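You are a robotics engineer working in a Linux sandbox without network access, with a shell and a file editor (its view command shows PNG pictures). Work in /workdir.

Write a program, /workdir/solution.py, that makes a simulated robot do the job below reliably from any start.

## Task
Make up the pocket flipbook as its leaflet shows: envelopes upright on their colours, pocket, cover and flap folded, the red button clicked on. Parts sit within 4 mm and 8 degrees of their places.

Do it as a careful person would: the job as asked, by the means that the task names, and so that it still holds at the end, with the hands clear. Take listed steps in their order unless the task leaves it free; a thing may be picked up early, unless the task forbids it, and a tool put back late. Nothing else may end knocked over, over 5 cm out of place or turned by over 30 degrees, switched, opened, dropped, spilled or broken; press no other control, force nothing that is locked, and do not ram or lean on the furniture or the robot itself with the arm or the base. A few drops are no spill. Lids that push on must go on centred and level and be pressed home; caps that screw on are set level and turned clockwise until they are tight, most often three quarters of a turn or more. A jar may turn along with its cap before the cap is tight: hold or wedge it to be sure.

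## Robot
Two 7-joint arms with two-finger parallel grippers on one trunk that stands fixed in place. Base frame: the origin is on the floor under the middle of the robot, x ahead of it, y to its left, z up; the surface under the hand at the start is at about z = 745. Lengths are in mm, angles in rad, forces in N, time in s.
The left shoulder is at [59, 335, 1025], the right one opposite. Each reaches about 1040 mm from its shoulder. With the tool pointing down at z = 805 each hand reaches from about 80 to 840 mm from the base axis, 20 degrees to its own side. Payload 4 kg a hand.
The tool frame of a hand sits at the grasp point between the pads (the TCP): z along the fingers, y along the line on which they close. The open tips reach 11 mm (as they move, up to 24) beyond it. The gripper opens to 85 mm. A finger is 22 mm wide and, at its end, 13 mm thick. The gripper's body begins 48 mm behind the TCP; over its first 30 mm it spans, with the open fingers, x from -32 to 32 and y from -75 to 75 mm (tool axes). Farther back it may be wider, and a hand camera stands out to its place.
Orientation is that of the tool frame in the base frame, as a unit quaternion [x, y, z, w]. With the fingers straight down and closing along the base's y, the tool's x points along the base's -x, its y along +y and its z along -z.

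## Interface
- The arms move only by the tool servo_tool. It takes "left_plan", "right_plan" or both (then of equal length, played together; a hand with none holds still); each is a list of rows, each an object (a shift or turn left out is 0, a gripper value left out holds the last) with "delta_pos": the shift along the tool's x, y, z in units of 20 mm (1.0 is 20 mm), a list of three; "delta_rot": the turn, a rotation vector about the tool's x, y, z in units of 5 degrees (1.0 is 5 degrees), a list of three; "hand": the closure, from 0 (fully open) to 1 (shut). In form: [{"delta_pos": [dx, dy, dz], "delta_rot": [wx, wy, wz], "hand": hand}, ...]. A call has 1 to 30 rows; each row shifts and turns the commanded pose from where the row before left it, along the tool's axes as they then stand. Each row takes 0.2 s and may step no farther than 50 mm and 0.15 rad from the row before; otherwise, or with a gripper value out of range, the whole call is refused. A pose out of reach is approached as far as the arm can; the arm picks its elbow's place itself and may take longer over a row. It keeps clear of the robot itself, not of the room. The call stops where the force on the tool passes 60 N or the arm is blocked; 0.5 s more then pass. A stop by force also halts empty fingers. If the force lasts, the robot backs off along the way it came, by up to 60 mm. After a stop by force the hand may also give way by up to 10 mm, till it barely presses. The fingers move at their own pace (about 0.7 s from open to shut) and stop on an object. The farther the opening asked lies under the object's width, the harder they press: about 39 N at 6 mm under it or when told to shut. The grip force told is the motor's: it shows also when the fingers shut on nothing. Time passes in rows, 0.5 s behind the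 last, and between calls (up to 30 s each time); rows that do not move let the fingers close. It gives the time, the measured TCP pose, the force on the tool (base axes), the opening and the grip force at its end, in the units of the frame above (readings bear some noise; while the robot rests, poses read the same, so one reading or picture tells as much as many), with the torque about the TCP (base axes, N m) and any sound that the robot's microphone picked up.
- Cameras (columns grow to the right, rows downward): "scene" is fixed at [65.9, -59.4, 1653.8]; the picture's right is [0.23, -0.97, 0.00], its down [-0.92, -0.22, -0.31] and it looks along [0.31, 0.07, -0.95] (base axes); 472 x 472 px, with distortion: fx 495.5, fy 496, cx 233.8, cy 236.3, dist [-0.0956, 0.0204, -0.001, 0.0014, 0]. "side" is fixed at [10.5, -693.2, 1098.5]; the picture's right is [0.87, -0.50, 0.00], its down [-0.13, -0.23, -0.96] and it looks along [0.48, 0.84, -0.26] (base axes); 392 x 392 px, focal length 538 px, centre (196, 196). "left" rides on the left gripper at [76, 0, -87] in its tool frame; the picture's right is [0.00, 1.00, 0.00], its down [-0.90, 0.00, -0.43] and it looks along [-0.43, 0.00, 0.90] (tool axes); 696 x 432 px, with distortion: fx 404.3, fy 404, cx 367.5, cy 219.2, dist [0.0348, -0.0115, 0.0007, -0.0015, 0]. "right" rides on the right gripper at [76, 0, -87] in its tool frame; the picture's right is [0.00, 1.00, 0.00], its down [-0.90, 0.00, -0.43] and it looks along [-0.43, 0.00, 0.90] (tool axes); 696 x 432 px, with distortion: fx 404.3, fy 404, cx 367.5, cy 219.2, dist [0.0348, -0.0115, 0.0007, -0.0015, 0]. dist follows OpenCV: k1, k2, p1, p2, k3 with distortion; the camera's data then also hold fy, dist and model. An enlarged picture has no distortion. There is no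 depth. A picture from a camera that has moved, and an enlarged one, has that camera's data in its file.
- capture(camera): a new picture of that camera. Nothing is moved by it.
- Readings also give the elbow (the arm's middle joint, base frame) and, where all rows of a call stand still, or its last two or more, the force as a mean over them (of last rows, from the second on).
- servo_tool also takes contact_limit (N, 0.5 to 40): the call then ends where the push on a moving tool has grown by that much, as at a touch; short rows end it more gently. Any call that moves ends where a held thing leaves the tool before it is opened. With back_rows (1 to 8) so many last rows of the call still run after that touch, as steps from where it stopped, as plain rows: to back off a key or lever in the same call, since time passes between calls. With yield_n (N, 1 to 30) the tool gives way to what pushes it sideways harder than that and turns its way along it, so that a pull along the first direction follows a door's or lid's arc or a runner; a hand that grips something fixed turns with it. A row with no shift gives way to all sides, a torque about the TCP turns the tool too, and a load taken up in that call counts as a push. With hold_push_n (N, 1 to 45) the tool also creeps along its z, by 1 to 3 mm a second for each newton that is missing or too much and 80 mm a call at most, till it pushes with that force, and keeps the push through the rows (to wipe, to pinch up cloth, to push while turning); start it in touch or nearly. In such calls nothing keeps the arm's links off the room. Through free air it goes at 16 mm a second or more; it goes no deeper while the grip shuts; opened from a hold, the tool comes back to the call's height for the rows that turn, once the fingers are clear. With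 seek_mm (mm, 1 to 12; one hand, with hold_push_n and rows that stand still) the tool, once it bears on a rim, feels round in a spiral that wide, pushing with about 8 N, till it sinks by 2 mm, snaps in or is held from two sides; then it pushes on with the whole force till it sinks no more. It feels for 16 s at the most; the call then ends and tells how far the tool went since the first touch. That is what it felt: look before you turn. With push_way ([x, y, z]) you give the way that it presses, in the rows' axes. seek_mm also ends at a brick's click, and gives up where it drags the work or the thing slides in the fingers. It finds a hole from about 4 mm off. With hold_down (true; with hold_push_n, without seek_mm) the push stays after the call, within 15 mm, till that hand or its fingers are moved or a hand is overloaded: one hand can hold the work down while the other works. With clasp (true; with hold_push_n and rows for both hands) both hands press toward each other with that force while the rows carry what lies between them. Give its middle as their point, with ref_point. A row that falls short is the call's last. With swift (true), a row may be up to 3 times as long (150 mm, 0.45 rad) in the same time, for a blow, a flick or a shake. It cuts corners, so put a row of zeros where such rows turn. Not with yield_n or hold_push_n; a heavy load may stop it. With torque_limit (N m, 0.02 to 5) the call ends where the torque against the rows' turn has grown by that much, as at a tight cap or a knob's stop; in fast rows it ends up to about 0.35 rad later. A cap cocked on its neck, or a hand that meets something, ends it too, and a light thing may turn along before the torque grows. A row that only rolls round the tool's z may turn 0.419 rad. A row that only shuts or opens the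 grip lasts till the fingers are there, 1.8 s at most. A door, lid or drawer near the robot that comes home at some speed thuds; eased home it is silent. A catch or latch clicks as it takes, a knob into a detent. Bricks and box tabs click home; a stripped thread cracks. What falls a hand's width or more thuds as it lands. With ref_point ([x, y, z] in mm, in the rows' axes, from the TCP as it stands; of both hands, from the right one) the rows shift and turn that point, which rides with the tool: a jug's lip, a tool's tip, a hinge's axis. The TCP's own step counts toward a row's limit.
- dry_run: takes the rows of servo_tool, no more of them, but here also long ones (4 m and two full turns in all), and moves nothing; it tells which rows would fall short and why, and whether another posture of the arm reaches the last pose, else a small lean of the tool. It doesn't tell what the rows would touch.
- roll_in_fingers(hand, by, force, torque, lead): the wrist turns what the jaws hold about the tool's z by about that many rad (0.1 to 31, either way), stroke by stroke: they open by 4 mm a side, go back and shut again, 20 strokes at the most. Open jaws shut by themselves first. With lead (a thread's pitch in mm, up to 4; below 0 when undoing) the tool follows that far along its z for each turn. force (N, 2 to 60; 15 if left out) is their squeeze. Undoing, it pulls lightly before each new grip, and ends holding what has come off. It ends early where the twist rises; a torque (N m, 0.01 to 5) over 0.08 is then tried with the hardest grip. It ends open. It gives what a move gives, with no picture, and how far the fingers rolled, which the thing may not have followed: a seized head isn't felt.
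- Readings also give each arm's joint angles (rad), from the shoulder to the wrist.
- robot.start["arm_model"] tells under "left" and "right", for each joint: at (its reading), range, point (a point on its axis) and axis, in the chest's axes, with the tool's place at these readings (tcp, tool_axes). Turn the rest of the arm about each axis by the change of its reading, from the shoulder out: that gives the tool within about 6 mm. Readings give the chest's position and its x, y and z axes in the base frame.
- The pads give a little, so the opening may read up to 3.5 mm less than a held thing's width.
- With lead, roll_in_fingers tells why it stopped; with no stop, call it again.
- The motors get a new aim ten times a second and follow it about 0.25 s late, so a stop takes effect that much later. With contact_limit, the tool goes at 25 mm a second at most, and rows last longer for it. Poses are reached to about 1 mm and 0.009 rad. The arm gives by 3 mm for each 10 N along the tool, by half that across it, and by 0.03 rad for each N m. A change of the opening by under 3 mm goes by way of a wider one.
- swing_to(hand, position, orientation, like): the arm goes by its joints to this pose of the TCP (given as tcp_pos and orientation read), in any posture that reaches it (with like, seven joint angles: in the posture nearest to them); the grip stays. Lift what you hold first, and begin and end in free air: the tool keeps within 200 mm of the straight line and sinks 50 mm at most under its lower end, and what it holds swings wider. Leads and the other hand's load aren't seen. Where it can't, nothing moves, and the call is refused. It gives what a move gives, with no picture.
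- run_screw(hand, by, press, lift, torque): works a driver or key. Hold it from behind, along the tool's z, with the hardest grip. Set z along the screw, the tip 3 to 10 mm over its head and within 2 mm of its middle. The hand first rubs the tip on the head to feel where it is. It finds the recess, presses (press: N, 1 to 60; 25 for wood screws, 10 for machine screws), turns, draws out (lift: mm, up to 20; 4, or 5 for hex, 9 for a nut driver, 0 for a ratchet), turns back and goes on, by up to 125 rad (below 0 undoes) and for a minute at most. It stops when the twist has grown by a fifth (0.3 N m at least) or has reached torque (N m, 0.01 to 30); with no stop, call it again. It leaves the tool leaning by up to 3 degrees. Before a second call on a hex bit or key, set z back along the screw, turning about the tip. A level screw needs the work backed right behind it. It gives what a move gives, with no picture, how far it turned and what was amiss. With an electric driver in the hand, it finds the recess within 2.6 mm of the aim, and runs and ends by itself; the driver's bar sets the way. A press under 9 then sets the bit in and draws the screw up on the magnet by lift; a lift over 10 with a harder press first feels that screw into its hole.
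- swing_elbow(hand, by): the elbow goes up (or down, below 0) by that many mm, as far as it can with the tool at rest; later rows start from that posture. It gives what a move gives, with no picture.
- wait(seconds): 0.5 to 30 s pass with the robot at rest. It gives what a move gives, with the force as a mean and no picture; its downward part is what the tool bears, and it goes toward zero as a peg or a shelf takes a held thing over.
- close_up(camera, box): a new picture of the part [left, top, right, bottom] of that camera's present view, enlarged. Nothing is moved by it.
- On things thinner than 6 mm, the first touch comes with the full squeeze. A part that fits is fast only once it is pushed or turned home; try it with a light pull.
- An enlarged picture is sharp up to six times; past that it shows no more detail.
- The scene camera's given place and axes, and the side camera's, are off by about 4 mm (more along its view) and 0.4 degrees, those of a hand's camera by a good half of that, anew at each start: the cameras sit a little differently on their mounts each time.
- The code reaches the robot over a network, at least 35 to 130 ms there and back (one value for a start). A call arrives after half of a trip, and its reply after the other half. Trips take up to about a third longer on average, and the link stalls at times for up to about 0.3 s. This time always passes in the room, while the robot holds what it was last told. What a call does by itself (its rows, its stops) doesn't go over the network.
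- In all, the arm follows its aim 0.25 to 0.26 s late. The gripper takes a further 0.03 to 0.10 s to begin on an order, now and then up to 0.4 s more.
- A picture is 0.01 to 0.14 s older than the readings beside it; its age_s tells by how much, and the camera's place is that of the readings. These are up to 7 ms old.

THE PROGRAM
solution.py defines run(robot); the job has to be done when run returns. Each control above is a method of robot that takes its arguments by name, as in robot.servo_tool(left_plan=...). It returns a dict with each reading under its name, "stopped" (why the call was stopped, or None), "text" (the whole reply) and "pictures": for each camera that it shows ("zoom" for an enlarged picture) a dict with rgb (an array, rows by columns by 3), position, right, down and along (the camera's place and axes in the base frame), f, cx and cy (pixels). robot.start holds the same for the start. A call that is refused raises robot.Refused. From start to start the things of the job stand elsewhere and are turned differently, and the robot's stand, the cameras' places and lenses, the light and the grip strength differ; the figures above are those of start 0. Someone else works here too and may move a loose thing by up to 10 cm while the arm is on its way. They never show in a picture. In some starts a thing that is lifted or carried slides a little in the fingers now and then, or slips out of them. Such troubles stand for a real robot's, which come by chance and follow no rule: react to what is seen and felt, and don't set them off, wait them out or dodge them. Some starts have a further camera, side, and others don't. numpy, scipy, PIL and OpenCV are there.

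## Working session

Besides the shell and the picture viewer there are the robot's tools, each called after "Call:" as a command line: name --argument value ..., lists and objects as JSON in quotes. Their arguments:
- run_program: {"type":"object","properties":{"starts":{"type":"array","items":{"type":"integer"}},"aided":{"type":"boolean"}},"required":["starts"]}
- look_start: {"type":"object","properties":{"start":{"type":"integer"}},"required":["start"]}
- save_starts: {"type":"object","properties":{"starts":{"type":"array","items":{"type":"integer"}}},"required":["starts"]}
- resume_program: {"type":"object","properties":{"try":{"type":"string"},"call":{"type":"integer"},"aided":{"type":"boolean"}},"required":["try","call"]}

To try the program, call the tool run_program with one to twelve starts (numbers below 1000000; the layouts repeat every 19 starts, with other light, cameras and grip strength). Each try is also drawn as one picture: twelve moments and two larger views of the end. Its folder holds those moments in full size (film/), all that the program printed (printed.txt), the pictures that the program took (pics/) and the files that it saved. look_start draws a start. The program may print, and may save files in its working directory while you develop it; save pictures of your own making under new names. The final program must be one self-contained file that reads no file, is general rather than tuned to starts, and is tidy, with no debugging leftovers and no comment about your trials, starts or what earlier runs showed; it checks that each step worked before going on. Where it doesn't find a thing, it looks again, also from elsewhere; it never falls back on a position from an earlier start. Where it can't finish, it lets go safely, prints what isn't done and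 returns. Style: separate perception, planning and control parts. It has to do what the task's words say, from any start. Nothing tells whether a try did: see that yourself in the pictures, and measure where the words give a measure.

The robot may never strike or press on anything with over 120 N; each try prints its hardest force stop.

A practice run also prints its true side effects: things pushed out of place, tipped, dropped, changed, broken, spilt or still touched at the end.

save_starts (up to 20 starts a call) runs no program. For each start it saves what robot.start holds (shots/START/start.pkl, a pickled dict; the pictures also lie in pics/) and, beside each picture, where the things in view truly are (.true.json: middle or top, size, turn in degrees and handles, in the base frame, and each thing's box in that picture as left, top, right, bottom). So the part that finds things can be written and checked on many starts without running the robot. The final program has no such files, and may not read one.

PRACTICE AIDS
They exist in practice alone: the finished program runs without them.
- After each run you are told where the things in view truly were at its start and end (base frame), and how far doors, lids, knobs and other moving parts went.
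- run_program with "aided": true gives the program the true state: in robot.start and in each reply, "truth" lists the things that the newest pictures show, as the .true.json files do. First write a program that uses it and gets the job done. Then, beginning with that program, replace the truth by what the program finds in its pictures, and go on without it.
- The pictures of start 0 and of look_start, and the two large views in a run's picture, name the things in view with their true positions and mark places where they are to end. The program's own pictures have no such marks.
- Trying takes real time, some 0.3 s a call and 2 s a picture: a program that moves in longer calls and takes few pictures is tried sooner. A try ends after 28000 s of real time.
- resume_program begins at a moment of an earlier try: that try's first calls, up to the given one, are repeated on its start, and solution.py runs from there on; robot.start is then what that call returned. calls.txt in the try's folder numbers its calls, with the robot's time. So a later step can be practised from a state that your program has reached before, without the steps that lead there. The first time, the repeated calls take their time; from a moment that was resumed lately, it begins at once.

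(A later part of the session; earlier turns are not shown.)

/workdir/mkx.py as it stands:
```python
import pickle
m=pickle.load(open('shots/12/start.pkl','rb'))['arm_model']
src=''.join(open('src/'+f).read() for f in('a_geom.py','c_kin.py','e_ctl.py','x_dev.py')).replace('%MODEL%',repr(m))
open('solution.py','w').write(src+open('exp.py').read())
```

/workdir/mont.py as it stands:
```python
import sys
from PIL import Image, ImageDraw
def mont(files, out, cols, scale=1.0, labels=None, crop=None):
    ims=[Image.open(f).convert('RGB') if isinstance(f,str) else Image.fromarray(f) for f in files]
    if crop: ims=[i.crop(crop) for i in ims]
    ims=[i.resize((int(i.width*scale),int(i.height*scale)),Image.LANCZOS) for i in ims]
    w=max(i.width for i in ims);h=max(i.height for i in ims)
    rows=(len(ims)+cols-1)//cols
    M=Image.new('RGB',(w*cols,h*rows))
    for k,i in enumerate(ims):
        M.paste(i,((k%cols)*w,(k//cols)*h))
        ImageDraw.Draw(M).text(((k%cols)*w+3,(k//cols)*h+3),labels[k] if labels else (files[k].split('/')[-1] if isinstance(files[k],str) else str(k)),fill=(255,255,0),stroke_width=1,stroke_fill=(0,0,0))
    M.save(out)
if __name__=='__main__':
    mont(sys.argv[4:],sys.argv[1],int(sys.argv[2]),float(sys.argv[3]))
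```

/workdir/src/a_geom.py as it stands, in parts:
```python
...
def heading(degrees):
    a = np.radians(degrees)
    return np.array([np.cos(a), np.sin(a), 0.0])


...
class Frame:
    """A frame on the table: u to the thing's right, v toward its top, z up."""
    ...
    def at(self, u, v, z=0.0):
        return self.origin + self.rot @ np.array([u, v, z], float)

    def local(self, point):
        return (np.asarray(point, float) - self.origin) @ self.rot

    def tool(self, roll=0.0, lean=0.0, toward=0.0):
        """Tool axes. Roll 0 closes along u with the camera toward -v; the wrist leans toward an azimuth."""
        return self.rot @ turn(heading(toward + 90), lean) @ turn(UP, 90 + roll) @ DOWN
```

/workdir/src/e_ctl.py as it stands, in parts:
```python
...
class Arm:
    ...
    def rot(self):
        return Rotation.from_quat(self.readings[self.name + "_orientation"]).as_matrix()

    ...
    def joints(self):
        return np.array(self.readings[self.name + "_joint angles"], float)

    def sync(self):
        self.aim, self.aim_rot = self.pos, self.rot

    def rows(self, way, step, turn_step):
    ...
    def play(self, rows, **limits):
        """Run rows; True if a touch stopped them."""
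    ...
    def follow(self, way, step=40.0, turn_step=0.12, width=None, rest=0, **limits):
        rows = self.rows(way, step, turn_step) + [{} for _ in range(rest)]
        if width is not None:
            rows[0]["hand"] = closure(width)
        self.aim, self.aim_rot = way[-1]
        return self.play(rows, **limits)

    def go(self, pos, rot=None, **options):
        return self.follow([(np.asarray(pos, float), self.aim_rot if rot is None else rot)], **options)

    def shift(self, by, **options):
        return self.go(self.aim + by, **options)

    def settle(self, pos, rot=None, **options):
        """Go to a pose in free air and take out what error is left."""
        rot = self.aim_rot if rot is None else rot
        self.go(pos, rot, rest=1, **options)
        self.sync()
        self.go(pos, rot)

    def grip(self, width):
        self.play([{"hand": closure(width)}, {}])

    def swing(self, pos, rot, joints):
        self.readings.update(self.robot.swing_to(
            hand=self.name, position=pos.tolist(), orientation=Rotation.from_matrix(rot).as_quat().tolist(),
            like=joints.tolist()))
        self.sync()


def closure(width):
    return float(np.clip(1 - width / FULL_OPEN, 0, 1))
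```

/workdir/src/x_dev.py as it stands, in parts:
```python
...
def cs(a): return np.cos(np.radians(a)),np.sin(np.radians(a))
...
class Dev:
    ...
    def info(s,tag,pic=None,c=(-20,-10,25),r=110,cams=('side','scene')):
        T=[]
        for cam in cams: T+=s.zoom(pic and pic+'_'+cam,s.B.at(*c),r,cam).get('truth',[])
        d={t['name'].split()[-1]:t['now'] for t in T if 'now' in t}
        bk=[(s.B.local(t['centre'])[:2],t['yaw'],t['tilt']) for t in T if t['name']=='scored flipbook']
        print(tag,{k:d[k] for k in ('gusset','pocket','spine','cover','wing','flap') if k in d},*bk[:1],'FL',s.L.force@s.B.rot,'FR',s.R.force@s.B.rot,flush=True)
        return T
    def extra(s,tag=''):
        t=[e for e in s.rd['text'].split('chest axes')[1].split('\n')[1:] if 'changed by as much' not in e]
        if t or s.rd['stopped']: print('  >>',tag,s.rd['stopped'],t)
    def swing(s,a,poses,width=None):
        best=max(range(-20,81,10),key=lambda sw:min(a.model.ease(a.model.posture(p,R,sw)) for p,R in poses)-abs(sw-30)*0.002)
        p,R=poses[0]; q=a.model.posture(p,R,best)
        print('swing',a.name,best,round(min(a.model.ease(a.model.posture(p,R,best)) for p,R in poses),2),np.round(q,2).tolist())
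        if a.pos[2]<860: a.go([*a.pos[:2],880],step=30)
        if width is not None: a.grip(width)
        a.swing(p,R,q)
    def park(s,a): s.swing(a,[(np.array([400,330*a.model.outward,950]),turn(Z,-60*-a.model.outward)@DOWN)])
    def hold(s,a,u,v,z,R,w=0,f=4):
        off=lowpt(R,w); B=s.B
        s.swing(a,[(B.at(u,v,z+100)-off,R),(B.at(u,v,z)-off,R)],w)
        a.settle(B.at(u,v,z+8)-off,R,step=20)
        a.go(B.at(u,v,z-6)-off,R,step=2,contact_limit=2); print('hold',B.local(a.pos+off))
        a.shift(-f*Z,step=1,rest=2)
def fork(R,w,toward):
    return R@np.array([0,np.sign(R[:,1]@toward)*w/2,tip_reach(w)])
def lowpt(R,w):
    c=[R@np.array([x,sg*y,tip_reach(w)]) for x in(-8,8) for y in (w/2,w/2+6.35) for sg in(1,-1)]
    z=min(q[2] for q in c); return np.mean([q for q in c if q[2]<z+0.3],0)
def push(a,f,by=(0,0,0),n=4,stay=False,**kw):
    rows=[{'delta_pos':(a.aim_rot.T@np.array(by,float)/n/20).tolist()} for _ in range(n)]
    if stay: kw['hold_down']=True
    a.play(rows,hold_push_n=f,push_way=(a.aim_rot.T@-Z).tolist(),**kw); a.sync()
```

```bash
cd /workdir && tail -1 runs/019_start12/calls.txt; cat > exp.py <<'EOF'
def run(robot):
    B=Frame(487,-33,-110.7); d=Dev(robot,B); L,R=d.L,d.R
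    S=8.7; V=31
    def on(g,T,r,n=0):
        c1,s1=cs(g); c,s=cs(T)
        return B.at(-43-S*c1-r*c+n*s,V,0.5+S*s1+r*s+n*c)
    Q=B.tool(0,32,0); off=lowpt(Q,0)
    R.follow([(B.at(u,v,z)-off,Q) for u,v,z in((36,-42,14),(55,-40,28),(68,-20,22))],step=6)
    d.info('off','off',(0,0,30))
    R.go(B.at(70,-20,-3)-off,step=3,contact_limit=4); push(R,12,stay=True); print(B.local(R.pos+lowpt(Q,0))); d.info('flap held','fh',(0,0,30))
    w=50; Q=B.tool(0,25,180); off=fork(Q,w,-B.u)
    L.follow([(on(90,t,64,-0.5)-off,Q) for t in (145,150,155,160)],step=5,rest=1); d.info('160','a160',(0,0,30))
    P=on(90,160,64,-0.5); rows=[]
    for w in (43,36,29,22,15,8,0):
        way=[(P-fork(Q,w,-B.u) if w else P-Q[:,2]*24,Q)]; r=L.rows(way,40,1); r[0]['hand']=closure(w); rows+=r; L.aim=way[0][0]
    L.play(rows+[{}]); d.info('shut','shut',(0,0,30))
    off=lowpt(Q,0)
    L.shift(-20*Z,step=2,contact_limit=2); print('touch',B.local(L.pos+off)); d.info('touch','touch',(0,0,30))
    for k in range(6):
        push(L,3,(2 if k else 0)*B.u,n=3); print(B.local(L.pos+off)); d.extra(); d.info(f'drag{k}',f'drag{k}',(0,0,30))
        if B.local(L.pos+off)[2]<12: break
EOF
python3 mkx.py
```

```text
212 247.4 s close_up
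```

Call:
resume_program --try "runs/019_start12" --call 212 --aided true

```text
start 12: the program ran to its end; ended at 272 s after 36 calls; force stops 0; side effects: folio cover is still touched; folio flap is still touched; picture: runs/020_start12/film.png
truly, at the start (base frame, mm): scored flipbook middle [481.0, -29.0, 755.0], turned -109.0 degrees; hook-backed envelope middle [483.0, 156.0, 759.0], turned -87.0 degrees; hook-backed envelope middle [431.0, -257.0, 759.0], turned -75.0 degrees; hook-backed envelope middle [514.0, -235.0, 759.0], turned -75.0 degrees; hook-backed envelope middle [397.0, 151.0, 759.0], turned -87.0 degrees; closure button middle [338.0, 53.0, 751.0], turned -123.0 degrees; snowy roof middle [472.0, 248.0, 775.0], turned -90.0 degrees; window wall middle [569.0, 280.0, 780.0], turned -90.0 degrees; tall fir half middle [631.0, 260.0, 797.0], turned -90.0 degrees; envelope rest middle [440.0, 153.0, 751.0], turned 3.0 degrees; gable wall middle [631.0, 344.0, 806.0], turned -90.0 degrees; scored flipbook cover middle [511.0, 60.0, 751.0], turned to 6.9 degrees (shut 90.0, open 0.0); short fir half middle [569.0, 364.0, 785.0], turned -90.0 degrees; battery tea light middle [370.0, 255.0, 763.0], turned -90.0 degrees; scored flipbook spine middle [496.0, 16.0, 746.0], turned to -0.0 degrees (shut 90.0, open 0.0); scored flipbook gusset middle [422.0, -9.0, 746.0], turned to -0.0 degrees (shut 90.0, open 0.0)
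truly, at the end (base frame, mm): scored flipbook middle [489.0, -36.0, 755.0], turned -111.0 degrees; hook-backed envelope middle [520.0, -42.0, 759.0], turned 69.0 degrees; hook-backed envelope middle [462.0, -19.0, 759.0], turned 69.0 degrees; hook-backed envelope middle [521.0, -46.0, 748.0], turned -111.0 degrees; hook-backed envelope middle [462.0, -23.0, 748.0], turned -112.0 degrees; closure button middle [338.0, 53.0, 751.0], turned -123.0 degrees; scored flipbook closure flap middle [463.0, -103.0, 746.0], turned to -0.2 degrees (shut 90.0, open 0.0); scored flipbook wing middle [471.0, -81.0, 746.0], turned to 0.3 degrees (shut 90.0, open 0.0); scored flipbook cover middle [491.0, -31.0, 761.0], turned to 104.1 degrees (shut 90.0, open 0.0); scored flipbook pocket middle [438.0, -28.0, 753.0], turned to 131.9 degrees (shut 90.0, open 0.0); scored flipbook spine middle [505.0, 6.0, 750.0], turned to 66.4 degrees (shut 90.0, open 0.0); scored flipbook gusset middle [431.0, -14.0, 747.0], turned to 27.3 degrees (shut 90.0, open 0.0); envelope rest middle [472.0, -246.0, 751.0], turned 15.0 degrees; pocket flipbook leaflet middle [722.0, -27.0, 878.0], turned -99.0 degrees; envelope rest middle [440.0, 153.0, 751.0], turned 3.0 degrees; snowy roof middle [472.0, 248.0, 775.0], turned -90.0 degrees
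truly, parts that move: scored flipbook cover turns from 90 (shut) to 0 (open) degrees: 6.9 at the start, 6.9 to 118.3 on the way, 104.1 at the end; scored flipbook spine turns from 90 (shut) to 0 (open) degrees: -0 at the start, -0 to 66.4 on the way, 66.4 at the end; scored flipbook gusset turns from 90 (shut) to 0 (open) degrees: -0 at the start, -2.4 to 57.3 on the way, 27.3 at the end; scored flipbook pocket turns from 90 (shut) to 0 (open) degrees: 122.4 at the start, 84.4 to 132 on the way, 131.9 at the end; scored flipbook wing turns from 90 (shut) to 0 (open) degrees: 0.6 at the start, -4.2 to 1.3 on the way, 0.3 at the end; scored flipbook closure flap turns from 90 (shut) to 0 (open) degrees: 22 at the start, -0.3 to 22 on the way, -0.2 at the end
off {'gusset': 32.9, 'pocket': 84.4, 'spine': 56.9, 'cover': 84.0, 'wing': 1.2, 'flap': 22.0} (array([2.1, 2.9]), -111.0, 0) FL [-0.4  0.   0.5] FR [-0.9  0.1 -0.4]
[ 69.4 -20.3   1.2]
flap held {'gusset': 32.9, 'pocket': 84.4, 'spine': 56.2, 'cover': 85.0, 'wing': -4.1, 'flap': 3.7} (array([2.5, 2. ]), -111.0, 0) FL [0.4 0.  0.6] FR [ 1.4 -0.6 10.6]
160 {'gusset': -2.4, 'pocket': 121.7, 'spine': 43.0, 'cover': 113.7, 'wing': 0.3, 'flap': -0.3} (array([2.5, 2. ]), -111.0, 0) FL [-4.  -1.4  8.3] FR [ 1.8  0.4 11.3]
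shut {'gusset': 22.3, 'pocket': 118.9, 'spine': 50.8, 'cover': 111.1, 'wing': -0.4, 'flap': 0.4} (array([2.1, 2.9]), -111.0, 0) FL [0.1 0.6 0.8] FR [ 1.9  1.  10.8]
touch [11.1 31.1 19.3]
touch {'gusset': 27.2, 'pocket': 131.9, 'spine': 51.4, 'cover': 118.3, 'wing': -0.2, 'flap': 0.2} (array([2.1, 2.9]), -111.0, 0) FL [0.4 0.3 0.3] FR [ 2.   0.4 10.4]
[11.2 31.1 18.9]
drag0 {'gusset': 27.2, 'pocket': 131.9, 'spine': 51.5, 'cover': 118.3, 'wing': 0.0, 'flap': -0.0} (array([2.1, 2.9]), -111.0, 0) FL [-0.4  0.   4. ] FR [ 2.6 -0.2 11. ]
[11.5 31.1 18.8]
drag1 {'gusset': 27.2, 'pocket': 132.0, 'spine': 52.8, 'cover': 117.1, 'wing': 0.3, 'flap': -0.2} (array([2.1, 2.9]), -111.0, 0) FL [-3.3 -1.1  3.7] FR [ 1.7 -0.4 11.6]
[13.6 31.4 19.3]
drag2 {'gusset': 27.3, 'pocket': 131.9, 'spine': 61.2, 'cover': 109.1, 'wing': 0.2, 'flap': -0.2} (array([2.1, 2.9]), -111.0, 0) FL [-2.4 -1.   2.7] FR [ 2.7  0.3 10.9]
[16.4 31.5 19.8]
drag3 {'gusset': 27.3, 'pocket': 131.9, 'spine': 64.5, 'cover': 105.9, 'wing': 0.2, 'flap': -0.1} (array([2.1, 2.9]), -111.0, 0) FL [-2.7 -0.3  3.7] FR [ 1.  -0.1 11.3]
[18.2 31.3 20.1]
drag4 {'gusset': 27.3, 'pocket': 131.9, 'spine': 65.3, 'cover': 105.1, 'wing': 0.2, 'flap': -0.1} (array([2.1, 2.9]), -111.0, 0) FL [-2.6  0.5  3. ] FR [ 2.2 -0.  10.1]
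[20.3 31.2 20.5]
drag5 {'gusset': 27.3, 'pocket': 131.9, 'spine': 66.4, 'cover': 104.1, 'wing': 0.3, 'flap': -0.2} (array([2.1, 2.9]), -111.0, 0) FL [-2.5 -1.2  3.7] FR [ 2.9 -0.2 10.7]
```

```bash
cd /workdir
sed -n 72,82p runs/014_start12/calls.txt | tr '\n' ';'; cat > exp.py <<'EOF'
def run(robot):
    B=Frame(482,-29.7,-108.5); d=Dev(robot,B); L,R=d.L,d.R
    def err(a,tag):
        print(tag,round(d.rd['t'],1),np.round(a.pos-a.aim,1),np.round(Rotation.from_matrix(a.rot@a.aim_rot.T).as_rotvec()*1000,0),np.round(a.force,1))
    def w(a,t=1): d.rd.update(robot.wait(seconds=t)); err(a,'   wait')
    for a,Q in((R,B.tool()),(L,B.tool(0,25,180))):
        P=B.at(-60 if a is L else 30,0,120)
        d.swing(a,[(P,Q)]); a.aim,a.aim_rot=P,Q; err(a,'swing'); w(a,0.5); w(a,2)
        a.shift(120*B.u); err(a,'fast 120'); w(a,0.5); w(a,1)
        a.shift(-120*B.u,step=15); err(a,'slow -120'); w(a,1)
        a.shift(-50*Z,step=20); err(a,'down 50'); w(a,1)
        for k in range(3): a.shift(-2*Z); err(a,'down 2')
        for k in range(4): a.shift(1*B.u); err(a,'u+1')
        for k in range(4): a.shift(-1*B.u); err(a,'u-1')
        for k in range(3): a.shift(1*B.v); err(a,'v+1')
        d.park(a)
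EOF
python3 mkx.py
```

```text
72 104.5 s servo_tool;73 105.7 s servo_tool;74 109.2 s swing_to;75 109.3 s capture;76 109.4 s close_up;77 109.7 s capture;78 109.8 s close_up;79 111.3 s servo_tool;80 121.8 s swing_to;81 123.6 s servo_tool;82 124.4 s servo_tool;
```

Call:
resume_program --try "runs/014_start12" --call 1 --aided true

```text
start 12: the program ran to its end; ended at 68 s after 52 calls; force stops 0; side effects: none; picture: runs/021_start12/film.png
truly, at the start (base frame, mm): scored flipbook middle [481.0, -29.0, 755.0], turned -109.0 degrees; hook-backed envelope middle [483.0, 156.0, 759.0], turned -87.0 degrees; hook-backed envelope middle [431.0, -257.0, 759.0], turned -75.0 degrees; hook-backed envelope middle [514.0, -235.0, 759.0], turned -75.0 degrees; hook-backed envelope middle [397.0, 151.0, 759.0], turned -87.0 degrees; closure button middle [338.0, 53.0, 751.0], turned -123.0 degrees; snowy roof middle [472.0, 248.0, 775.0], turned -90.0 degrees; window wall middle [569.0, 280.0, 780.0], turned -90.0 degrees; tall fir half middle [631.0, 260.0, 797.0], turned -90.0 degrees; envelope rest middle [440.0, 153.0, 751.0], turned 3.0 degrees; gable wall middle [631.0, 344.0, 806.0], turned -90.0 degrees; scored flipbook cover middle [511.0, 60.0, 751.0], turned to 6.9 degrees (shut 90.0, open 0.0); short fir half middle [569.0, 364.0, 785.0], turned -90.0 degrees; battery tea light middle [370.0, 255.0, 763.0], turned -90.0 degrees; scored flipbook spine middle [496.0, 16.0, 746.0], turned to -0.0 degrees (shut 90.0, open 0.0); scored flipbook gusset middle [422.0, -9.0, 746.0], turned to -0.0 degrees (shut 90.0, open 0.0)
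truly, at the end (base frame, mm): scored flipbook middle [481.0, -29.0, 755.0], turned -109.0 degrees; hook-backed envelope middle [483.0, 156.0, 759.0], turned -87.0 degrees; hook-backed envelope middle [431.0, -257.0, 759.0], turned -75.0 degrees; hook-backed envelope middle [514.0, -235.0, 759.0], turned -75.0 degrees; hook-backed envelope middle [397.0, 151.0, 759.0], turned -87.0 degrees; closure button middle [338.0, 53.0, 751.0], turned -123.0 degrees; snowy roof middle [472.0, 248.0, 775.0], turned -90.0 degrees; battery tea light middle [370.0, 255.0, 763.0], turned -90.0 degrees; envelope rest middle [472.0, -246.0, 751.0], turned 15.0 degrees; short fir half middle [569.0, 364.0, 785.0], turned -90.0 degrees; window wall middle [569.0, 280.0, 780.0], turned -90.0 degrees; village base middle [400.0, 480.0, 754.0], turned -90.0 degrees; door wall middle [569.0, 448.0, 796.0], turned -90.0 degrees; envelope rest middle [440.0, 153.0, 751.0], turned 3.0 degrees; gable wall middle [631.0, 344.0, 806.0], turned -90.0 degrees; tall fir half middle [631.0, 260.0, 797.0], turned -90.0 degrees
truly, parts that move: scored flipbook cover turns from 90 (shut) to 0 (open) degrees: 6.9 at the start, 6.9 to 6.9 on the way, 6.9 at the end; scored flipbook spine turns from 90 (shut) to 0 (open) degrees: -0 at the start, -0 to -0 on the way, -0 at the end; scored flipbook gusset turns from 90 (shut) to 0 (open) degrees: -0 at the start, -0 to -0 on the way, -0 at the end; scored flipbook closure flap turns from 90 (shut) to 0 (open) degrees: 22 at the start, 22 to 22 on the way, 22 at the end; scored flipbook wing turns from 90 (shut) to 0 (open) degrees: -0 at the start, -0 to -0 on the way, -0 at the end; scored flipbook pocket turns from 90 (shut) to 0 (open) degrees: 20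 at the start, 20 to 20 on the way, 20 at the end
 17.7 [ 0.6 -0.9  0.1] [-2.  0. -2.] [-0.4  0.  -0.2]
   wait 19.2 [ 0.5 -0.8  0. ] [-2.  0. -2.] [-0.9 -0.1  0.6]
down 2 20.0 [ 0.3 -0.8 -0.1] [-2.  0. -2.] [ 0.4 -0.6 -0.3]
down 2 20.8 [ 0.2 -0.7 -0.1] [-2.  0. -2.] [-0.1  0.1 -0.2]
down 2 21.6 [-0.5 -1.  -0.6] [-2.  0. -2.] [ 0.2 -0.2 -0.9]
u+1 22.4 [-0.2 -1.   0.5] [-2.  0. -2.] [ 0.   0.1 -0.4]
u+1 23.2 [-0.8 -0.2  0.5] [-2.  0. -2.] [-0.1 -0.4 -0.4]
u+1 24.0 [-0.1 -0.6 -0.1] [-2.  0. -2.] [-0.5 -0.1 -0.2]
u+1 24.8 [ 0.3 -0.9 -0.2] [-2.  0. -2.] [-0.6  0.3 -1. ]
u-1 25.6 [-0.  -0.6  0.2] [-2.  0. -2.] [-0.4  0.   0.2]
u-1 26.4 [-0.4 -0.5  0. ] [-2.  0. -2.] [-0.1  0.9  0.5]
u-1 27.1 [-0.2 -0.3 -0.4] [-2.  0. -2.] [-0.5  0.  -0.2]
u-1 27.9 [-0.9 -0.5  0.9] [-2.  0. -2.] [-0.2  0.   0.1]
v+1 28.7 [-0.5 -0.   1.1] [-2.  0. -2.] [ 0.5  0.7 -1.2]
v+1 29.5 [-0.5 -1.   0.9] [-2.  0. -2.] [ 0.4 -1.4  0.1]
v+1 30.3 [-0.4 -0.3  0.8] [-2.  0. -2.] [-0.3 -0.5 -0.2]
swing right 60 0.65 [-1.0, 0.8, -1.71, 1.98, 0.81, 1.39, 1.13]
swing left 80 0.8 [-0.3, 1.28, -1.57, 1.56, 1.01, 1.23, 2.25]
swing 37.7 [-0.1 -0.4 -0.1] [4. 2. 1.] [ 0.5 -0.5 -0.4]
   wait 38.8 [-0.2 -0.3  0. ] [4. 2. 1.] [ 0.1 -0.5  1.1]
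   wait 41.4 [-0.3 -0.3  0. ] [4. 2. 1.] [-0.2 -0.2 -0.9]
fast 120 42.5 [ 0.8 -0.3  0.8] [ 1. -2.  0.] [ 0.8 -0.9  0.3]
   wait 43.6 [0.5 0.1 1.1] [-1. -2. -2.] [ 0.  -0.1 -0.2]
   wait 45.2 [0.6 0.1 1.2] [-1. -2. -2.] [0.2 0.3 0.2]
slow -120 47.4 [-0.5  1.  -2. ] [-1. -2. -2.] [-0.1  0.7  0.3]
   wait 49.0 [-0.4  0.8 -1.9] [-1. -2. -2.] [-0.2  0.3  0.1]
down 50 50.1 [-0.5  0.9 -2.2] [-1. -2. -2.] [-0.6 -0.1 -0.3]
   wait 51.7 [-0.2  1.5 -1.8] [-1. -2. -2.] [0.  0.8 0.3]
down 2 52.5 [-0.3  1.4 -1.4] [-1. -2. -2.] [-0.1 -0.1 -0.1]
down 2 53.3 [ 0.4  1.2 -0.8] [-3. -1.  0.] [-0.4  0.  -0.2]
down 2 54.1 [-0.4  0.5 -0.1] [-3. -1.  0.] [0.4 0.4 0.5]
u+1 54.9 [-0.   0.6 -0.2] [-3. -2. -2.] [-0.8 -0.3  0.1]
u+1 55.6 [ 0.5  0.7 -0.1] [-3. -2. -2.] [ 0.4  0.  -0.4]
u+1 56.4 [-0.2  0.3  0. ] [-3. -2. -2.] [0.3 0.1 0.1]
u+1 57.2 [ 0.4  0.2 -0.2] [-3. -2. -2.] [-0.5  0.1 -0.3]
u-1 58.0 [ 0.1 -0.8 -0.2] [-3. -2. -2.] [ 0.7 -0.4 -0.2]
u-1 58.8 [-0.4 -0.3  0. ] [-3. -1.  0.] [-0.3 -0.3  0.4]
u-1 59.6 [ 0.4 -0.2  0.1] [-3. -1.  0.] [ 1.   0.6 -0.3]
u-1 60.4 [-0.  -1.1 -0.1] [-3. -2. -2.] [-0.3  0.3 -0.3]
v+1 61.2 [-0.1 -0.7  0.1] [-3. -1.  0.] [ 0.  -0.2 -0.8]
v+1 62.0 [-0.  -0.4  0. ] [-3. -1.  0.] [-0.4 -0.1  0.1]
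v+1 62.8 [ 0.2 -1.  -0.1] [-3. -1.  0.] [-1.   0.1  0.8]
swing left 60 0.65 [-1.0, 0.8, -1.71, 1.98, 0.81, 1.39, 1.13]
```

```bash
cd /workdir && head -12 runs/021_start12/printed.txt; python3 - <<'EOF'
import re
s=open('src/e_ctl.py').read()
a=s.index('    def settle'); b=s.index('    def grip')
s=s[:a]+'''    def trim(self, pos, within=0.6):
        """In free air, take out the error with which the pose was reached."""
        for _ in range(3):
            error = pos - self.pos
            if np.linalg.norm(error) < within:
                return
            self.shift(0.7 * error)

'''+s[b:]
s=s.replace('''like=joints.tolist()))
        self.sync()''','''like=joints.tolist()))
        self.aim, self.aim_rot = pos, rot''')
open('src/e_ctl.py','w').write(s)
s=open('src/x_dev.py').read()
s=s.replace("a.settle(B.at(u,v,z+8)-off,R,step=20)","a.go(B.at(u,v,z+8)-off,R,step=20)").replace("a.shift(-f*Z,step=1,rest=2)","push(a,f,stay=True)")
s+='''
class Pan:
    def __init__(s,B,az,H,S,Lp,side): s.B=B; s.az=az; s.out=B.rot@heading(az); s.H=H; s.S=S; s.L=Lp; s.side=B.rot@np.array(side,float)
    def on(s,g,T,r,n=-0.5):
        c1,s1=cs(g); c,sn=cs(T)
        return s.B.origin+s.side+s.out*(s.H+s.S*c1+r*c-n*sn)+Z*(0.5+s.S*s1+r*sn+n*c)
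    def edge(s,T,lap,g=0):
        return s.on(g,T,s.L)-lap*(s.out*cs(65)[0]+Z*cs(65)[1])
def shut_at(a,P,Q,w0,out):
    rows=[]
    for w in np.linspace(w0,0,int(w0/7)+1)[1:]:
        way=[(P-fork(Q,w,out) if w else P-Q[:,2]*24,Q)]; r=a.rows(way,40,1); r[0]['hand']=closure(w); rows+=r; a.aim=way[0][0]
    a.play(rows+[{}])
'''
open('src/x_dev.py','w').write(s)
EOF
cat > exp.py <<'EOF'
def run(robot):
    B=Frame(482,-29.7,-108.5); d=Dev(robot,B); L,R=d.L,d.R
    Q=B.tool(-90,25,180); d.hold(L,-22,8,4,Q,44,13)
    d.info('held')
    P=Pan(B,-90,60,4.7,36,(29,0,0))
    w=46; Q=B.tool(90,25,-90); off=fork(Q,w,P.out)
    d.swing(R,[(B.at(29,-106,100)-off,Q),(B.at(29,-106,4)-off,Q),(B.at(29,-40,4)-off,Q)],w)
    R.go(B.at(29,-106,12)-off,Q,step=20)
    R.go(B.at(29,-106,4.5)-off,step=4); R.trim(R.aim); R.follow([(P.edge(22,9)-off,Q)],step=3)
    R.follow([(P.edge(t,9,g)-off,Q) for t,g in((30,4),(40,8),(50,11),(60,12),(68,12))],step=4,rest=1); d.info('edge')
    R.follow([(P.on(12,t,r)-off,Q) for t,r in((74,20),(80,13))],step=4,rest=1); d.info('down','down')
    for seg in ([(30,98,13.5),(50,118,14)],[(70,138,14.5),(95,160,15)]):
        R.follow([(P.on(*s)-off,Q) for s in seg],step=2,rest=1); d.info(str(seg[-1]),f'p{seg[-1][0]}')
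    R.follow([(B.at(29,v,z)-off,Q) for v,z in((-55,20),(-75,45),(-75,80))],step=8)
    d.info('free','free')
    Q=B.tool(0,32,0); off=lowpt(Q,0)
    R.shift(30*Z+30*B.u)
    d.swing(R,[(B.at(45,-95,110)-off,Q),(B.at(32,-45,5)-off,Q)],0)
    R.go(B.at(30,-92,24)-off,Q,step=20)
    R.follow([(P.on(90,t,22)+B.u-9*B.v-off,Q) for t in (90,105,120,135,150,165)],step=5)
    R.shift(-12*Z,step=2,contact_limit=3); print('touch',B.local(R.pos+off)); d.info('touch')
    push(R,22,stay=True); d.extra(); print(B.local(R.pos+off)); d.info(f'press',f'press')
    L.shift(60*Z-30*B.u,step=15)
    d.info('Lfree')
EOF
python3 mkx.py
```

```text
swing right 50 0.81 [-0.04, 0.92, -1.17, 1.61, 0.89, 1.23, 1.51]
swing 4.9 [-0.2  0.2 -0.1] [-4.  1. -2.] [0.2 0.3 0.4]
   wait 5.9 [-0.1  0.1  0. ] [-4.  3. -2.] [-0.3  0.  -0.3]
   wait 8.5 [-0.1  0.1  0. ] [-4.  3. -2.] [-0.4  0.7  0. ]
fast 120 9.9 [-1.  -0.4 -1.1] [ 0.  0. -2.] [-0.3 -0.2  0.5]
   wait 11.0 [-0.5 -0.5 -1. ] [-2.  0. -2.] [-0.7  0.2  0.1]
   wait 12.6 [-0.5 -0.5 -1. ] [-2.  0. -2.] [ 0.2  0.1 -0.4]
slow -120 14.7 [-0.4 -0.6  1.2] [-4.  3. -2.] [-0.4 -0.2  0.7]
   wait 16.3 [-0.5 -0.5  1.4] [-2.  0. -2.] [ 0.9 -0.2 -0.8]
down 50 17.7 [ 0.6 -0.9  0.1] [-2.  0. -2.] [-0.4  0.  -0.2]
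   wait 19.2 [ 0.5 -0.8  0. ] [-2.  0. -2.] [-0.9 -0.1  0.6]
down 2 20.0 [ 0.3 -0.8 -0.1] [-2.  0. -2.] [ 0.4 -0.6 -0.3]
```

Call:
resume_program --try "runs/014_start12" --call 74 --aided true

```text
start 12: the program ran to its end; ended at 167 s after 43 calls; force stops 0; side effects: folio pocket is still touched; picture: runs/022_start12/film.png
truly, at the start (base frame, mm): scored flipbook middle [481.0, -29.0, 755.0], turned -109.0 degrees; hook-backed envelope middle [483.0, 156.0, 759.0], turned -87.0 degrees; hook-backed envelope middle [431.0, -257.0, 759.0], turned -75.0 degrees; hook-backed envelope middle [514.0, -235.0, 759.0], turned -75.0 degrees; hook-backed envelope middle [397.0, 151.0, 759.0], turned -87.0 degrees; closure button middle [338.0, 53.0, 751.0], turned -123.0 degrees; snowy roof middle [472.0, 248.0, 775.0], turned -90.0 degrees; window wall middle [569.0, 280.0, 780.0], turned -90.0 degrees; tall fir half middle [631.0, 260.0, 797.0], turned -90.0 degrees; envelope rest middle [440.0, 153.0, 751.0], turned 3.0 degrees; gable wall middle [631.0, 344.0, 806.0], turned -90.0 degrees; scored flipbook cover middle [511.0, 60.0, 751.0], turned to 6.9 degrees (shut 90.0, open 0.0); short fir half middle [569.0, 364.0, 785.0], turned -90.0 degrees; battery tea light middle [370.0, 255.0, 763.0], turned -90.0 degrees; scored flipbook spine middle [496.0, 16.0, 746.0], turned to -0.0 degrees (shut 90.0, open 0.0); scored flipbook gusset middle [422.0, -9.0, 746.0], turned to -0.0 degrees (shut 90.0, open 0.0)
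truly, at the end (base frame, mm): scored flipbook middle [482.0, -30.0, 755.0], turned -109.0 degrees; hook-backed envelope middle [541.0, 49.0, 751.0], turned -109.0 degrees; hook-backed envelope middle [482.0, 68.0, 751.0], turned -109.0 degrees; hook-backed envelope middle [515.0, -38.0, 748.0], turned -109.0 degrees; hook-backed envelope middle [455.0, -18.0, 747.0], turned -109.0 degrees; closure button middle [338.0, 53.0, 751.0], turned -123.0 degrees; scored flipbook pocket middle [433.0, -25.0, 749.0], turned to 134.8 degrees (shut 90.0, open 0.0); scored flipbook gusset middle [424.0, -10.0, 747.0], turned to 44.3 degrees (shut 90.0, open 0.0); scored flipbook wing middle [467.0, -76.0, 746.0], turned to 0.5 degrees (shut 90.0, open 0.0); scored flipbook closure flap middle [460.0, -96.0, 752.0], turned to 22.0 degrees (shut 90.0, open 0.0); scored flipbook spine middle [497.0, 16.0, 746.0], turned to 0.5 degrees (shut 90.0, open 0.0); scored flipbook cover middle [512.0, 59.0, 749.0], turned to 3.8 degrees (shut 90.0, open 0.0); envelope rest middle [440.0, 153.0, 751.0], turned 3.0 degrees; envelope rest middle [472.0, -246.0, 751.0], turned 15.0 degrees; pocket flipbook leaflet middle [722.0, -27.0, 878.0], turned -99.0 degrees; snowy roof middle [472.0, 248.0, 775.0], turned -90.0 degrees
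truly, parts that move: scored flipbook cover turns from 90 (shut) to 0 (open) degrees: 6.9 at the start, 2.9 to 6.9 on the way, 3.8 at the end; scored flipbook spine turns from 90 (shut) to 0 (open) degrees: -0 at the start, -3.2 to 0.5 on the way, 0.5 at the end; scored flipbook gusset turns from 90 (shut) to 0 (open) degrees: -0 at the start, -0 to 44.3 on the way, 44.3 at the end; scored flipbook closure flap turns from 90 (shut) to 0 (open) degrees: 22 at the start, 22 to 22 on the way, 22 at the end; scored flipbook wing turns from 90 (shut) to 0 (open) degrees: -0 at the start, -0 to 0.5 on the way, 0.5 at the end; scored flipbook pocket turns from 90 (shut) to 0 (open) degrees: 20 at the start, 20 to 154.3 on the way, 134.8 at the end
swing left 60 0.72 [-0.19, 1.08, -1.27, 1.51, 0.72, 1.02, -2.31]
hold [-20.7   7.2   5.1]
held {'gusset': 0.9, 'pocket': 20.0, 'spine': 0.5, 'cover': 3.7, 'wing': 0.5, 'flap': 22.0} (array([0.3, 0.1]), -109.0, 0) FL [-1.1 -2.8 14.6] FR [0.1 0.3 0.5]
swing right 40 0.69 [0.34, 0.75, -1.1, 1.96, 1.21, 1.25, 2.37]
edge {'gusset': 14.1, 'pocket': 54.3, 'spine': 0.5, 'cover': 3.8, 'wing': 0.5, 'flap': 22.0} (array([0.3, 0.1]), -109.0, 0) FL [-1.2 -2.7 12.7] FR [-0.3 -1.2  0.1]
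down {'gusset': 10.7, 'pocket': 69.7, 'spine': 0.5, 'cover': 3.8, 'wing': 0.5, 'flap': 22.0} (array([0.3, 0.1]), -109.0, 0) FL [-1.3 -2.1 12.8] FR [-0.9 -1.2  0.1]
(50, 118, 14) {'gusset': 10.1, 'pocket': 104.8, 'spine': 0.5, 'cover': 3.8, 'wing': 0.5, 'flap': 22.0} (array([0.3, 0.1]), -109.0, 0) FL [-0.7 -2.8 13.3] FR [ 0.5 -0.9  0.6]
(95, 160, 15) {'gusset': 7.9, 'pocket': 147.0, 'spine': 0.5, 'cover': 3.8, 'wing': 0.5, 'flap': 22.0} (array([0.3, 0.1]), -109.0, 0) FL [-0.8 -2.4 11.7] FR [-0.7 -0.5  0.2]
free {'gusset': 2.7, 'pocket': 76.7, 'spine': 0.5, 'cover': 3.8, 'wing': 0.5, 'flap': 22.0} (array([0.3, 0.1]), -109.0, 0) FL [-0.7 -2.  13. ] FR [0.5 0.3 0.1]
swing right 70 0.67 [-0.48, 1.07, -1.64, 2.31, 1.51, 0.83, 0.85]
touch [ 30.  -46.9  10.2]
touch {'gusset': 13.2, 'pocket': 152.7, 'spine': 0.5, 'cover': 3.8, 'wing': 0.5, 'flap': 22.0} (array([0.3, 0.1]), -109.0, 0) FL [ 0.3 -1.6 11.9] FR [-0.4  0.1  0.5]
[ 30.  -44.8   3.9]
press {'gusset': 43.3, 'pocket': 135.7, 'spine': 0.5, 'cover': 3.8, 'wing': 0.5, 'flap': 22.0} (array([0.3, 0.1]), -109.0, 0) FL [-1.2 -1.7 14.7] FR [ 4.5  2.4 21.1]
Lfree {'gusset': 44.3, 'pocket': 134.8, 'spine': 0.5, 'cover': 3.8, 'wing': 0.5, 'flap': 22.0} (array([0.3, 0.1]), -109.0, 0) FL [1.  0.2 0.1] FR [ 4.6  2.3 21.3]
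```

```bash
cd /workdir && tail -1 runs/022_start12/calls.txt; cat >> src/x_dev.py <<'EOF'
def both(d,wl,wr):
    rl=sum([d.L.rows([w],1e3,10) if not setattr(d.L,'nx',w) and False else one(d.L,w) for w in wl],[]); rr=sum([one(d.R,w) for w in wr],[])
    d.rd.update(d.r.servo_tool(left_plan=rl,right_plan=rr))
def one(a,w):
    r=a.rows([w],1e3,10); a.aim,a.aim_rot=w; return r
EOF
cat > exp.py <<'EOF'
def run(robot):
    B=Frame(482,-29.7,-108.7); d=Dev(robot,B); L,R=d.L,d.R
    P=Pan(B,180,43,8.7,83,(0,28,0)); V=(-20,0,40)
    w=34; Q=B.tool(0,25,180); off=fork(Q,w,P.out)
    d.swing(L,[(B.at(-142,28,110)-off,Q),(B.at(-142,28,4)-off,Q),(B.at(10,28,10)-off,Q)],w)
    L.go(B.at(-139,28,10)-off,Q,step=20)
    L.go(B.at(-139,28,0)-off,step=2,contact_limit=1.5); print('table',B.local(L.pos+off),L.force)
    L.shift(0.8*Z)
    L.shift(12*B.u,step=1,contact_limit=1.5); print('edge',B.local(L.pos+off),L.force)
    dl=L.pos+off-P.edge(4,1.8); dl[2]=0; print(dl@B.rot)
    for seg in ([(8,2,1),(14,2.6,4),(22,3.2,7)],[(30,3.6,9),(38,4,10),(46,4.5,11)],[(54,6,12),(61,9,12),(68,14,12)]):
        L.follow([(P.edge(*s)+dl-off,Q) for s in seg],step=6,rest=1); d.info(str(seg[-1]),None,V)
    def pinch(g,T):
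        Q=B.tool(0,90-T,180); return P.on(g,T,62,1.6)-Q[:,2]*24,Q
    L.follow([pinch(12,82)],step=4); L.grip(0); print(L.width,L.squeeze); d.info('pinched',None,V)
    for seg in ([(30,93),(55,102)],[(85,109),(112,115)]):
        L.follow([pinch(*s) for s in seg],step=3,rest=2); d.info(f'stand {seg[-1]}',None,V)
    L.grip(w); d.info('open',None,V)
    L.follow([(P.on(85,100,64)-off,Q)]+[(P.on(95,t,64)-off,Q) for t in range(108,153,6)],step=8,rest=1); d.info('150','a150',V)
    QR=B.tool(0,32,0); oR=lowpt(QR,0)
    R.sync(); R.shift(3*Z,step=1); R.sync()
    both(d,[(P.on(95,t,64)-off,Q) for t in (151,153,155,157,159,161,163,165,166,166)],[(B.at(u,-44,z)-oR,QR) for u,z in((31,7),(33,7),(35,7),(37,7),(39,7),(42,7),(45,8),(49,10),(54,14),(60,20))])
    d.info('166','a166',V)
    R.go(B.at(70,-20,18)-oR,step=8)
    R.go(B.at(70,-20,-3)-oR,step=3,contact_limit=4); push(R,14,stay=True); d.info('flap held',None,V)
    shut_at(L,P.on(95,166,64),Q,w,P.out); d.info('shut','shut',V)
    off=lowpt(Q,0)
    L.follow([(P.on(90,166,r)-off,Q) for r in (50,28)],step=5); d.info('in','in',V)
    L.shift(-20*Z,step=2,contact_limit=4); print('touch',B.local(L.pos+off)); d.info('touch','touch',V)
    for k in range(6):
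        push(L,8,(2.5 if k else 0)*B.u,n=3); print(B.local(L.pos+off)); d.extra(); d.info(f'drag{k}',f'drag{k}',V)
        if B.local(L.pos+off)[2]<10: break
EOF
python3 mkx.py
```

```text
117 166.9 s close_up
```

Call:
resume_program --try "runs/022_start12" --call 117 --aided true

```text
start 12: the program ran to its end; ended at 230 s after 55 calls; force stops 0; side effects: folio cover is still touched; folio wing is still touched; folio flap is still touched; picture: runs/023_start12/film.png
truly, at the start (base frame, mm): scored flipbook middle [481.0, -29.0, 755.0], turned -109.0 degrees; hook-backed envelope middle [483.0, 156.0, 759.0], turned -87.0 degrees; hook-backed envelope middle [431.0, -257.0, 759.0], turned -75.0 degrees; hook-backed envelope middle [514.0, -235.0, 759.0], turned -75.0 degrees; hook-backed envelope middle [397.0, 151.0, 759.0], turned -87.0 degrees; closure button middle [338.0, 53.0, 751.0], turned -123.0 degrees; snowy roof middle [472.0, 248.0, 775.0], turned -90.0 degrees; window wall middle [569.0, 280.0, 780.0], turned -90.0 degrees; tall fir half middle [631.0, 260.0, 797.0], turned -90.0 degrees; envelope rest middle [440.0, 153.0, 751.0], turned 3.0 degrees; gable wall middle [631.0, 344.0, 806.0], turned -90.0 degrees; scored flipbook cover middle [511.0, 60.0, 751.0], turned to 6.9 degrees (shut 90.0, open 0.0); short fir half middle [569.0, 364.0, 785.0], turned -90.0 degrees; battery tea light middle [370.0, 255.0, 763.0], turned -90.0 degrees; scored flipbook spine middle [496.0, 16.0, 746.0], turned to -0.0 degrees (shut 90.0, open 0.0); scored flipbook gusset middle [422.0, -9.0, 746.0], turned to -0.0 degrees (shut 90.0, open 0.0)
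truly, at the end (base frame, mm): scored flipbook middle [480.0, -47.0, 755.0], turned -114.0 degrees; hook-backed envelope middle [512.0, -51.0, 756.0], turned 66.0 degrees; hook-backed envelope middle [456.0, -25.0, 756.0], turned 66.0 degrees; hook-backed envelope middle [512.0, -59.0, 748.0], turned -114.0 degrees; hook-backed envelope middle [454.0, -33.0, 748.0], turned -114.0 degrees; closure button middle [338.0, 53.0, 751.0], turned -123.0 degrees; scored flipbook closure flap middle [451.0, -113.0, 746.0], turned to 0.5 degrees (shut 90.0, open 0.0); scored flipbook wing middle [460.0, -92.0, 746.0], turned to -0.4 degrees (shut 90.0, open 0.0); scored flipbook spine middle [499.0, -4.0, 747.0], turned to 22.6 degrees (shut 90.0, open 0.0); scored flipbook cover middle [484.0, -37.0, 758.0], turned to 144.6 degrees (shut 90.0, open 0.0); scored flipbook pocket middle [430.0, -37.0, 753.0], turned to 127.0 degrees (shut 90.0, open 0.0); scored flipbook gusset middle [423.0, -22.0, 747.0], turned to 33.4 degrees (shut 90.0, open 0.0); envelope rest middle [472.0, -246.0, 751.0], turned 15.0 degrees; envelope rest middle [440.0, 153.0, 751.0], turned 3.0 degrees; pocket flipbook leaflet middle [722.0, -27.0, 878.0], turned -99.0 degrees; snowy roof middle [472.0, 248.0, 775.0], turned -90.0 degrees
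truly, parts that move: scored flipbook cover turns from 90 (shut) to 0 (open) degrees: 6.9 at the start, 3.7 to 144.6 on the way, 144.6 at the end; scored flipbook spine turns from 90 (shut) to 0 (open) degrees: -0 at the start, -0.1 to 99.3 on the way, 22.6 at the end; scored flipbook gusset turns from 90 (shut) to 0 (open) degrees: -0 at the start, -0 to 48 on the way, 33.4 at the end; scored flipbook wing turns from 90 (shut) to 0 (open) degrees: 0.5 at the start, -2.7 to 0.6 on the way, -0.4 at the end; scored flipbook closure flap turns from 90 (shut) to 0 (open) degrees: 22 at the start, 0.5 to 22 on the way, 0.5 at the end; scored flipbook pocket turns from 90 (shut) to 0 (open) degrees: 20 at the start, 20 to 155.8 on the way, 127 at the end
.7]
[-0.2 -0.4  0. ]
(22, 3.2, 7) {'gusset': 47.8, 'pocket': 131.6, 'spine': 6.5, 'cover': 14.4, 'wing': 0.6, 'flap': 22.0} (array([-0.7, -0.2]), -109.0, 0) FL [-1.4 -0.6 -0.1] FR [ 3.6  1.3 21.3]
(46, 4.5, 11) {'gusset': 47.8, 'pocket': 131.6, 'spine': 0.2, 'cover': 46.9, 'wing': 0.6, 'flap': 22.0} (array([-0.7, -0.2]), -109.0, 0) FL [-2.8 -1.6  3.2] FR [ 3.2  2.6 20.8]
(68, 14, 12) {'gusset': 47.9, 'pocket': 131.5, 'spine': 9.0, 'cover': 60.2, 'wing': 0.6, 'flap': 22.0} (array([-0.7, -0.2]), -109.0, 0) FL [ 0.3  1.  -1.4] FR [ 3.7  1.8 21.1]
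4.1 22.0
pinched {'gusset': 47.9, 'pocket': 131.5, 'spine': 11.9, 'cover': 71.7, 'wing': 0.6, 'flap': 22.0} (array([-0.7, -0.2]), -109.0, 0) FL [-0.6 -0.1 -0.7] FR [ 5.3  2.  21.3]
stand (55, 102) {'gusset': 47.9, 'pocket': 131.5, 'spine': 58.4, 'cover': 43.7, 'wing': 0.6, 'flap': 22.0} (array([-0.7, -0.2]), -109.0, 0) FL [-0.6  0.3 -1. ] FR [ 4.4  1.2 21.2]
stand (112, 115) {'gusset': 47.9, 'pocket': 131.5, 'spine': 99.3, 'cover': 16.5, 'wing': 0.6, 'flap': 22.0} (array([-0.7, -0.2]), -109.0, 0) FL [-4.2 -1.1  1.5] FR [ 6.9  1.5 21.4]
open {'gusset': 47.9, 'pocket': 131.5, 'spine': 67.7, 'cover': 39.6, 'wing': 0.6, 'flap': 22.0} (array([-0.7, -0.2]), -109.0, 0) FL [-1.9  0.7 -0.2] FR [ 5.1  1.6 23.2]
150 {'gusset': 47.8, 'pocket': 131.6, 'spine': 85.9, 'cover': 54.5, 'wing': 0.6, 'flap': 22.0} (array([-0.7, -0.2]), -109.0, 0) FL [-11.5  -6.1  15.4] FR [ 6.6  1.4 22.1]
166 {'gusset': 33.6, 'pocket': 127.8, 'spine': 47.2, 'cover': 113.1, 'wing': 0.6, 'flap': 22.0} (array([20.5, -0.4]), -112.0, 0) FL [-0.1 -0.6  0.5] FR [ 0.4 -0.2  0. ]
flap held {'gusset': 28.5, 'pocket': 113.6, 'spine': 49.9, 'cover': 112.0, 'wing': -2.7, 'flap': 3.2} (array([17. ,  3.7]), -114.0, 0) FL [-0.2  0.  -0.6] FR [ 1.8  0.7 12.8]
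shut {'gusset': 28.9, 'pocket': 113.6, 'spine': 49.2, 'cover': 112.9, 'wing': -2.5, 'flap': 2.6} (array([17. ,  3.7]), -114.0, 0) FL [ 0.1 -0.9  0.3] FR [ 2.1 -0.6 13.9]
in {'gusset': 26.4, 'pocket': 85.6, 'spine': 46.8, 'cover': 102.9, 'wing': -2.3, 'flap': 2.3} (array([17. ,  3.7]), -114.0, 0) FL [-0.6 -1.  -0.4] FR [ 2.9  0.  13.9]
touch [-16.1  28.7  14.5]
touch {'gusset': 22.0, 'pocket': 95.7, 'spine': 42.5, 'cover': 112.4, 'wing': -0.4, 'flap': 0.5} (array([17. ,  3.7]), -114.0, 0) FL [-0.7  0.6  1. ] FR [ 3.5 -0.6 14.1]
[-16.5  28.6   8.2]
drag0 {'gusset': 33.4, 'pocket': 127.0, 'spine': 22.7, 'cover': 144.6, 'wing': -0.4, 'flap': 0.5} (array([17. ,  3.7]), -114.0, 0) FL [-1.4  0.2  3.3] FR [ 3.5 -0.8 13.3]
```

```bash
cd /workdir/runs/023_start12 && python3 ../../mont.py ../../view/a.png 2 1.5 a150_side.png a150_scene.png a166_side.png a166_scene.png; tail -56 calls.txt | cut -c1-150 | tr '\n' ';'
```

```text
117 166.4 s close_up;118 167.5 s servo_tool;119 168.7 s servo_tool;120 182.9 s swing_to;121 184.8 s servo_tool;122 186.4 s servo_tool;123 187.2 s servo_tool;124 189.4 s servo_tool;125 191.2 s servo_tool;126 191.3 s capture;127 191.4 s close_up;128 191.4 s capture;129 191.5 s close_up;130 193.5 s servo_tool;131 193.6 s close_up;132 193.7 s close_up;133 195.7 s servo_tool;134 195.8 s close_up;135 195.9 s close_up;136 197.1 s servo_tool;137 198.5 s servo_tool;138 198.5 s close_up;139 198.6 s close_up;140 202.0 s servo_tool;141 202.1 s close_up;142 202.2 s close_up;143 205.2 s servo_tool;144 205.3 s close_up;145 205.3 s close_up;146 207.6 s servo_tool;147 207.7 s close_up;148 207.8 s close_up;149 212.0 s servo_tool;150 212.1 s close_up;151 212.2 s close_up;152 213.6 s servo_tool;153 216.7 s servo_tool;154 216.8 s close_up;155 217.0 s close_up;156 218.6 s servo_tool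;157 220.2 s servo_tool;158 221.5 s servo_tool;159 221.6 s close_up;160 221.7 s close_up;161 223.3 s servo_tool;162 223.4 s close_up;163 223.6 s close_up;164 225.8 s servo_tool;165 225.9 s close_up;166 226.1 s close_up;167 227.7 s servo_tool;168 227.8 s close_up;169 228.0 s close_up;170 229.4 s servo_tool;171 229.5 s close_up;172 229.8 s close_up;
```

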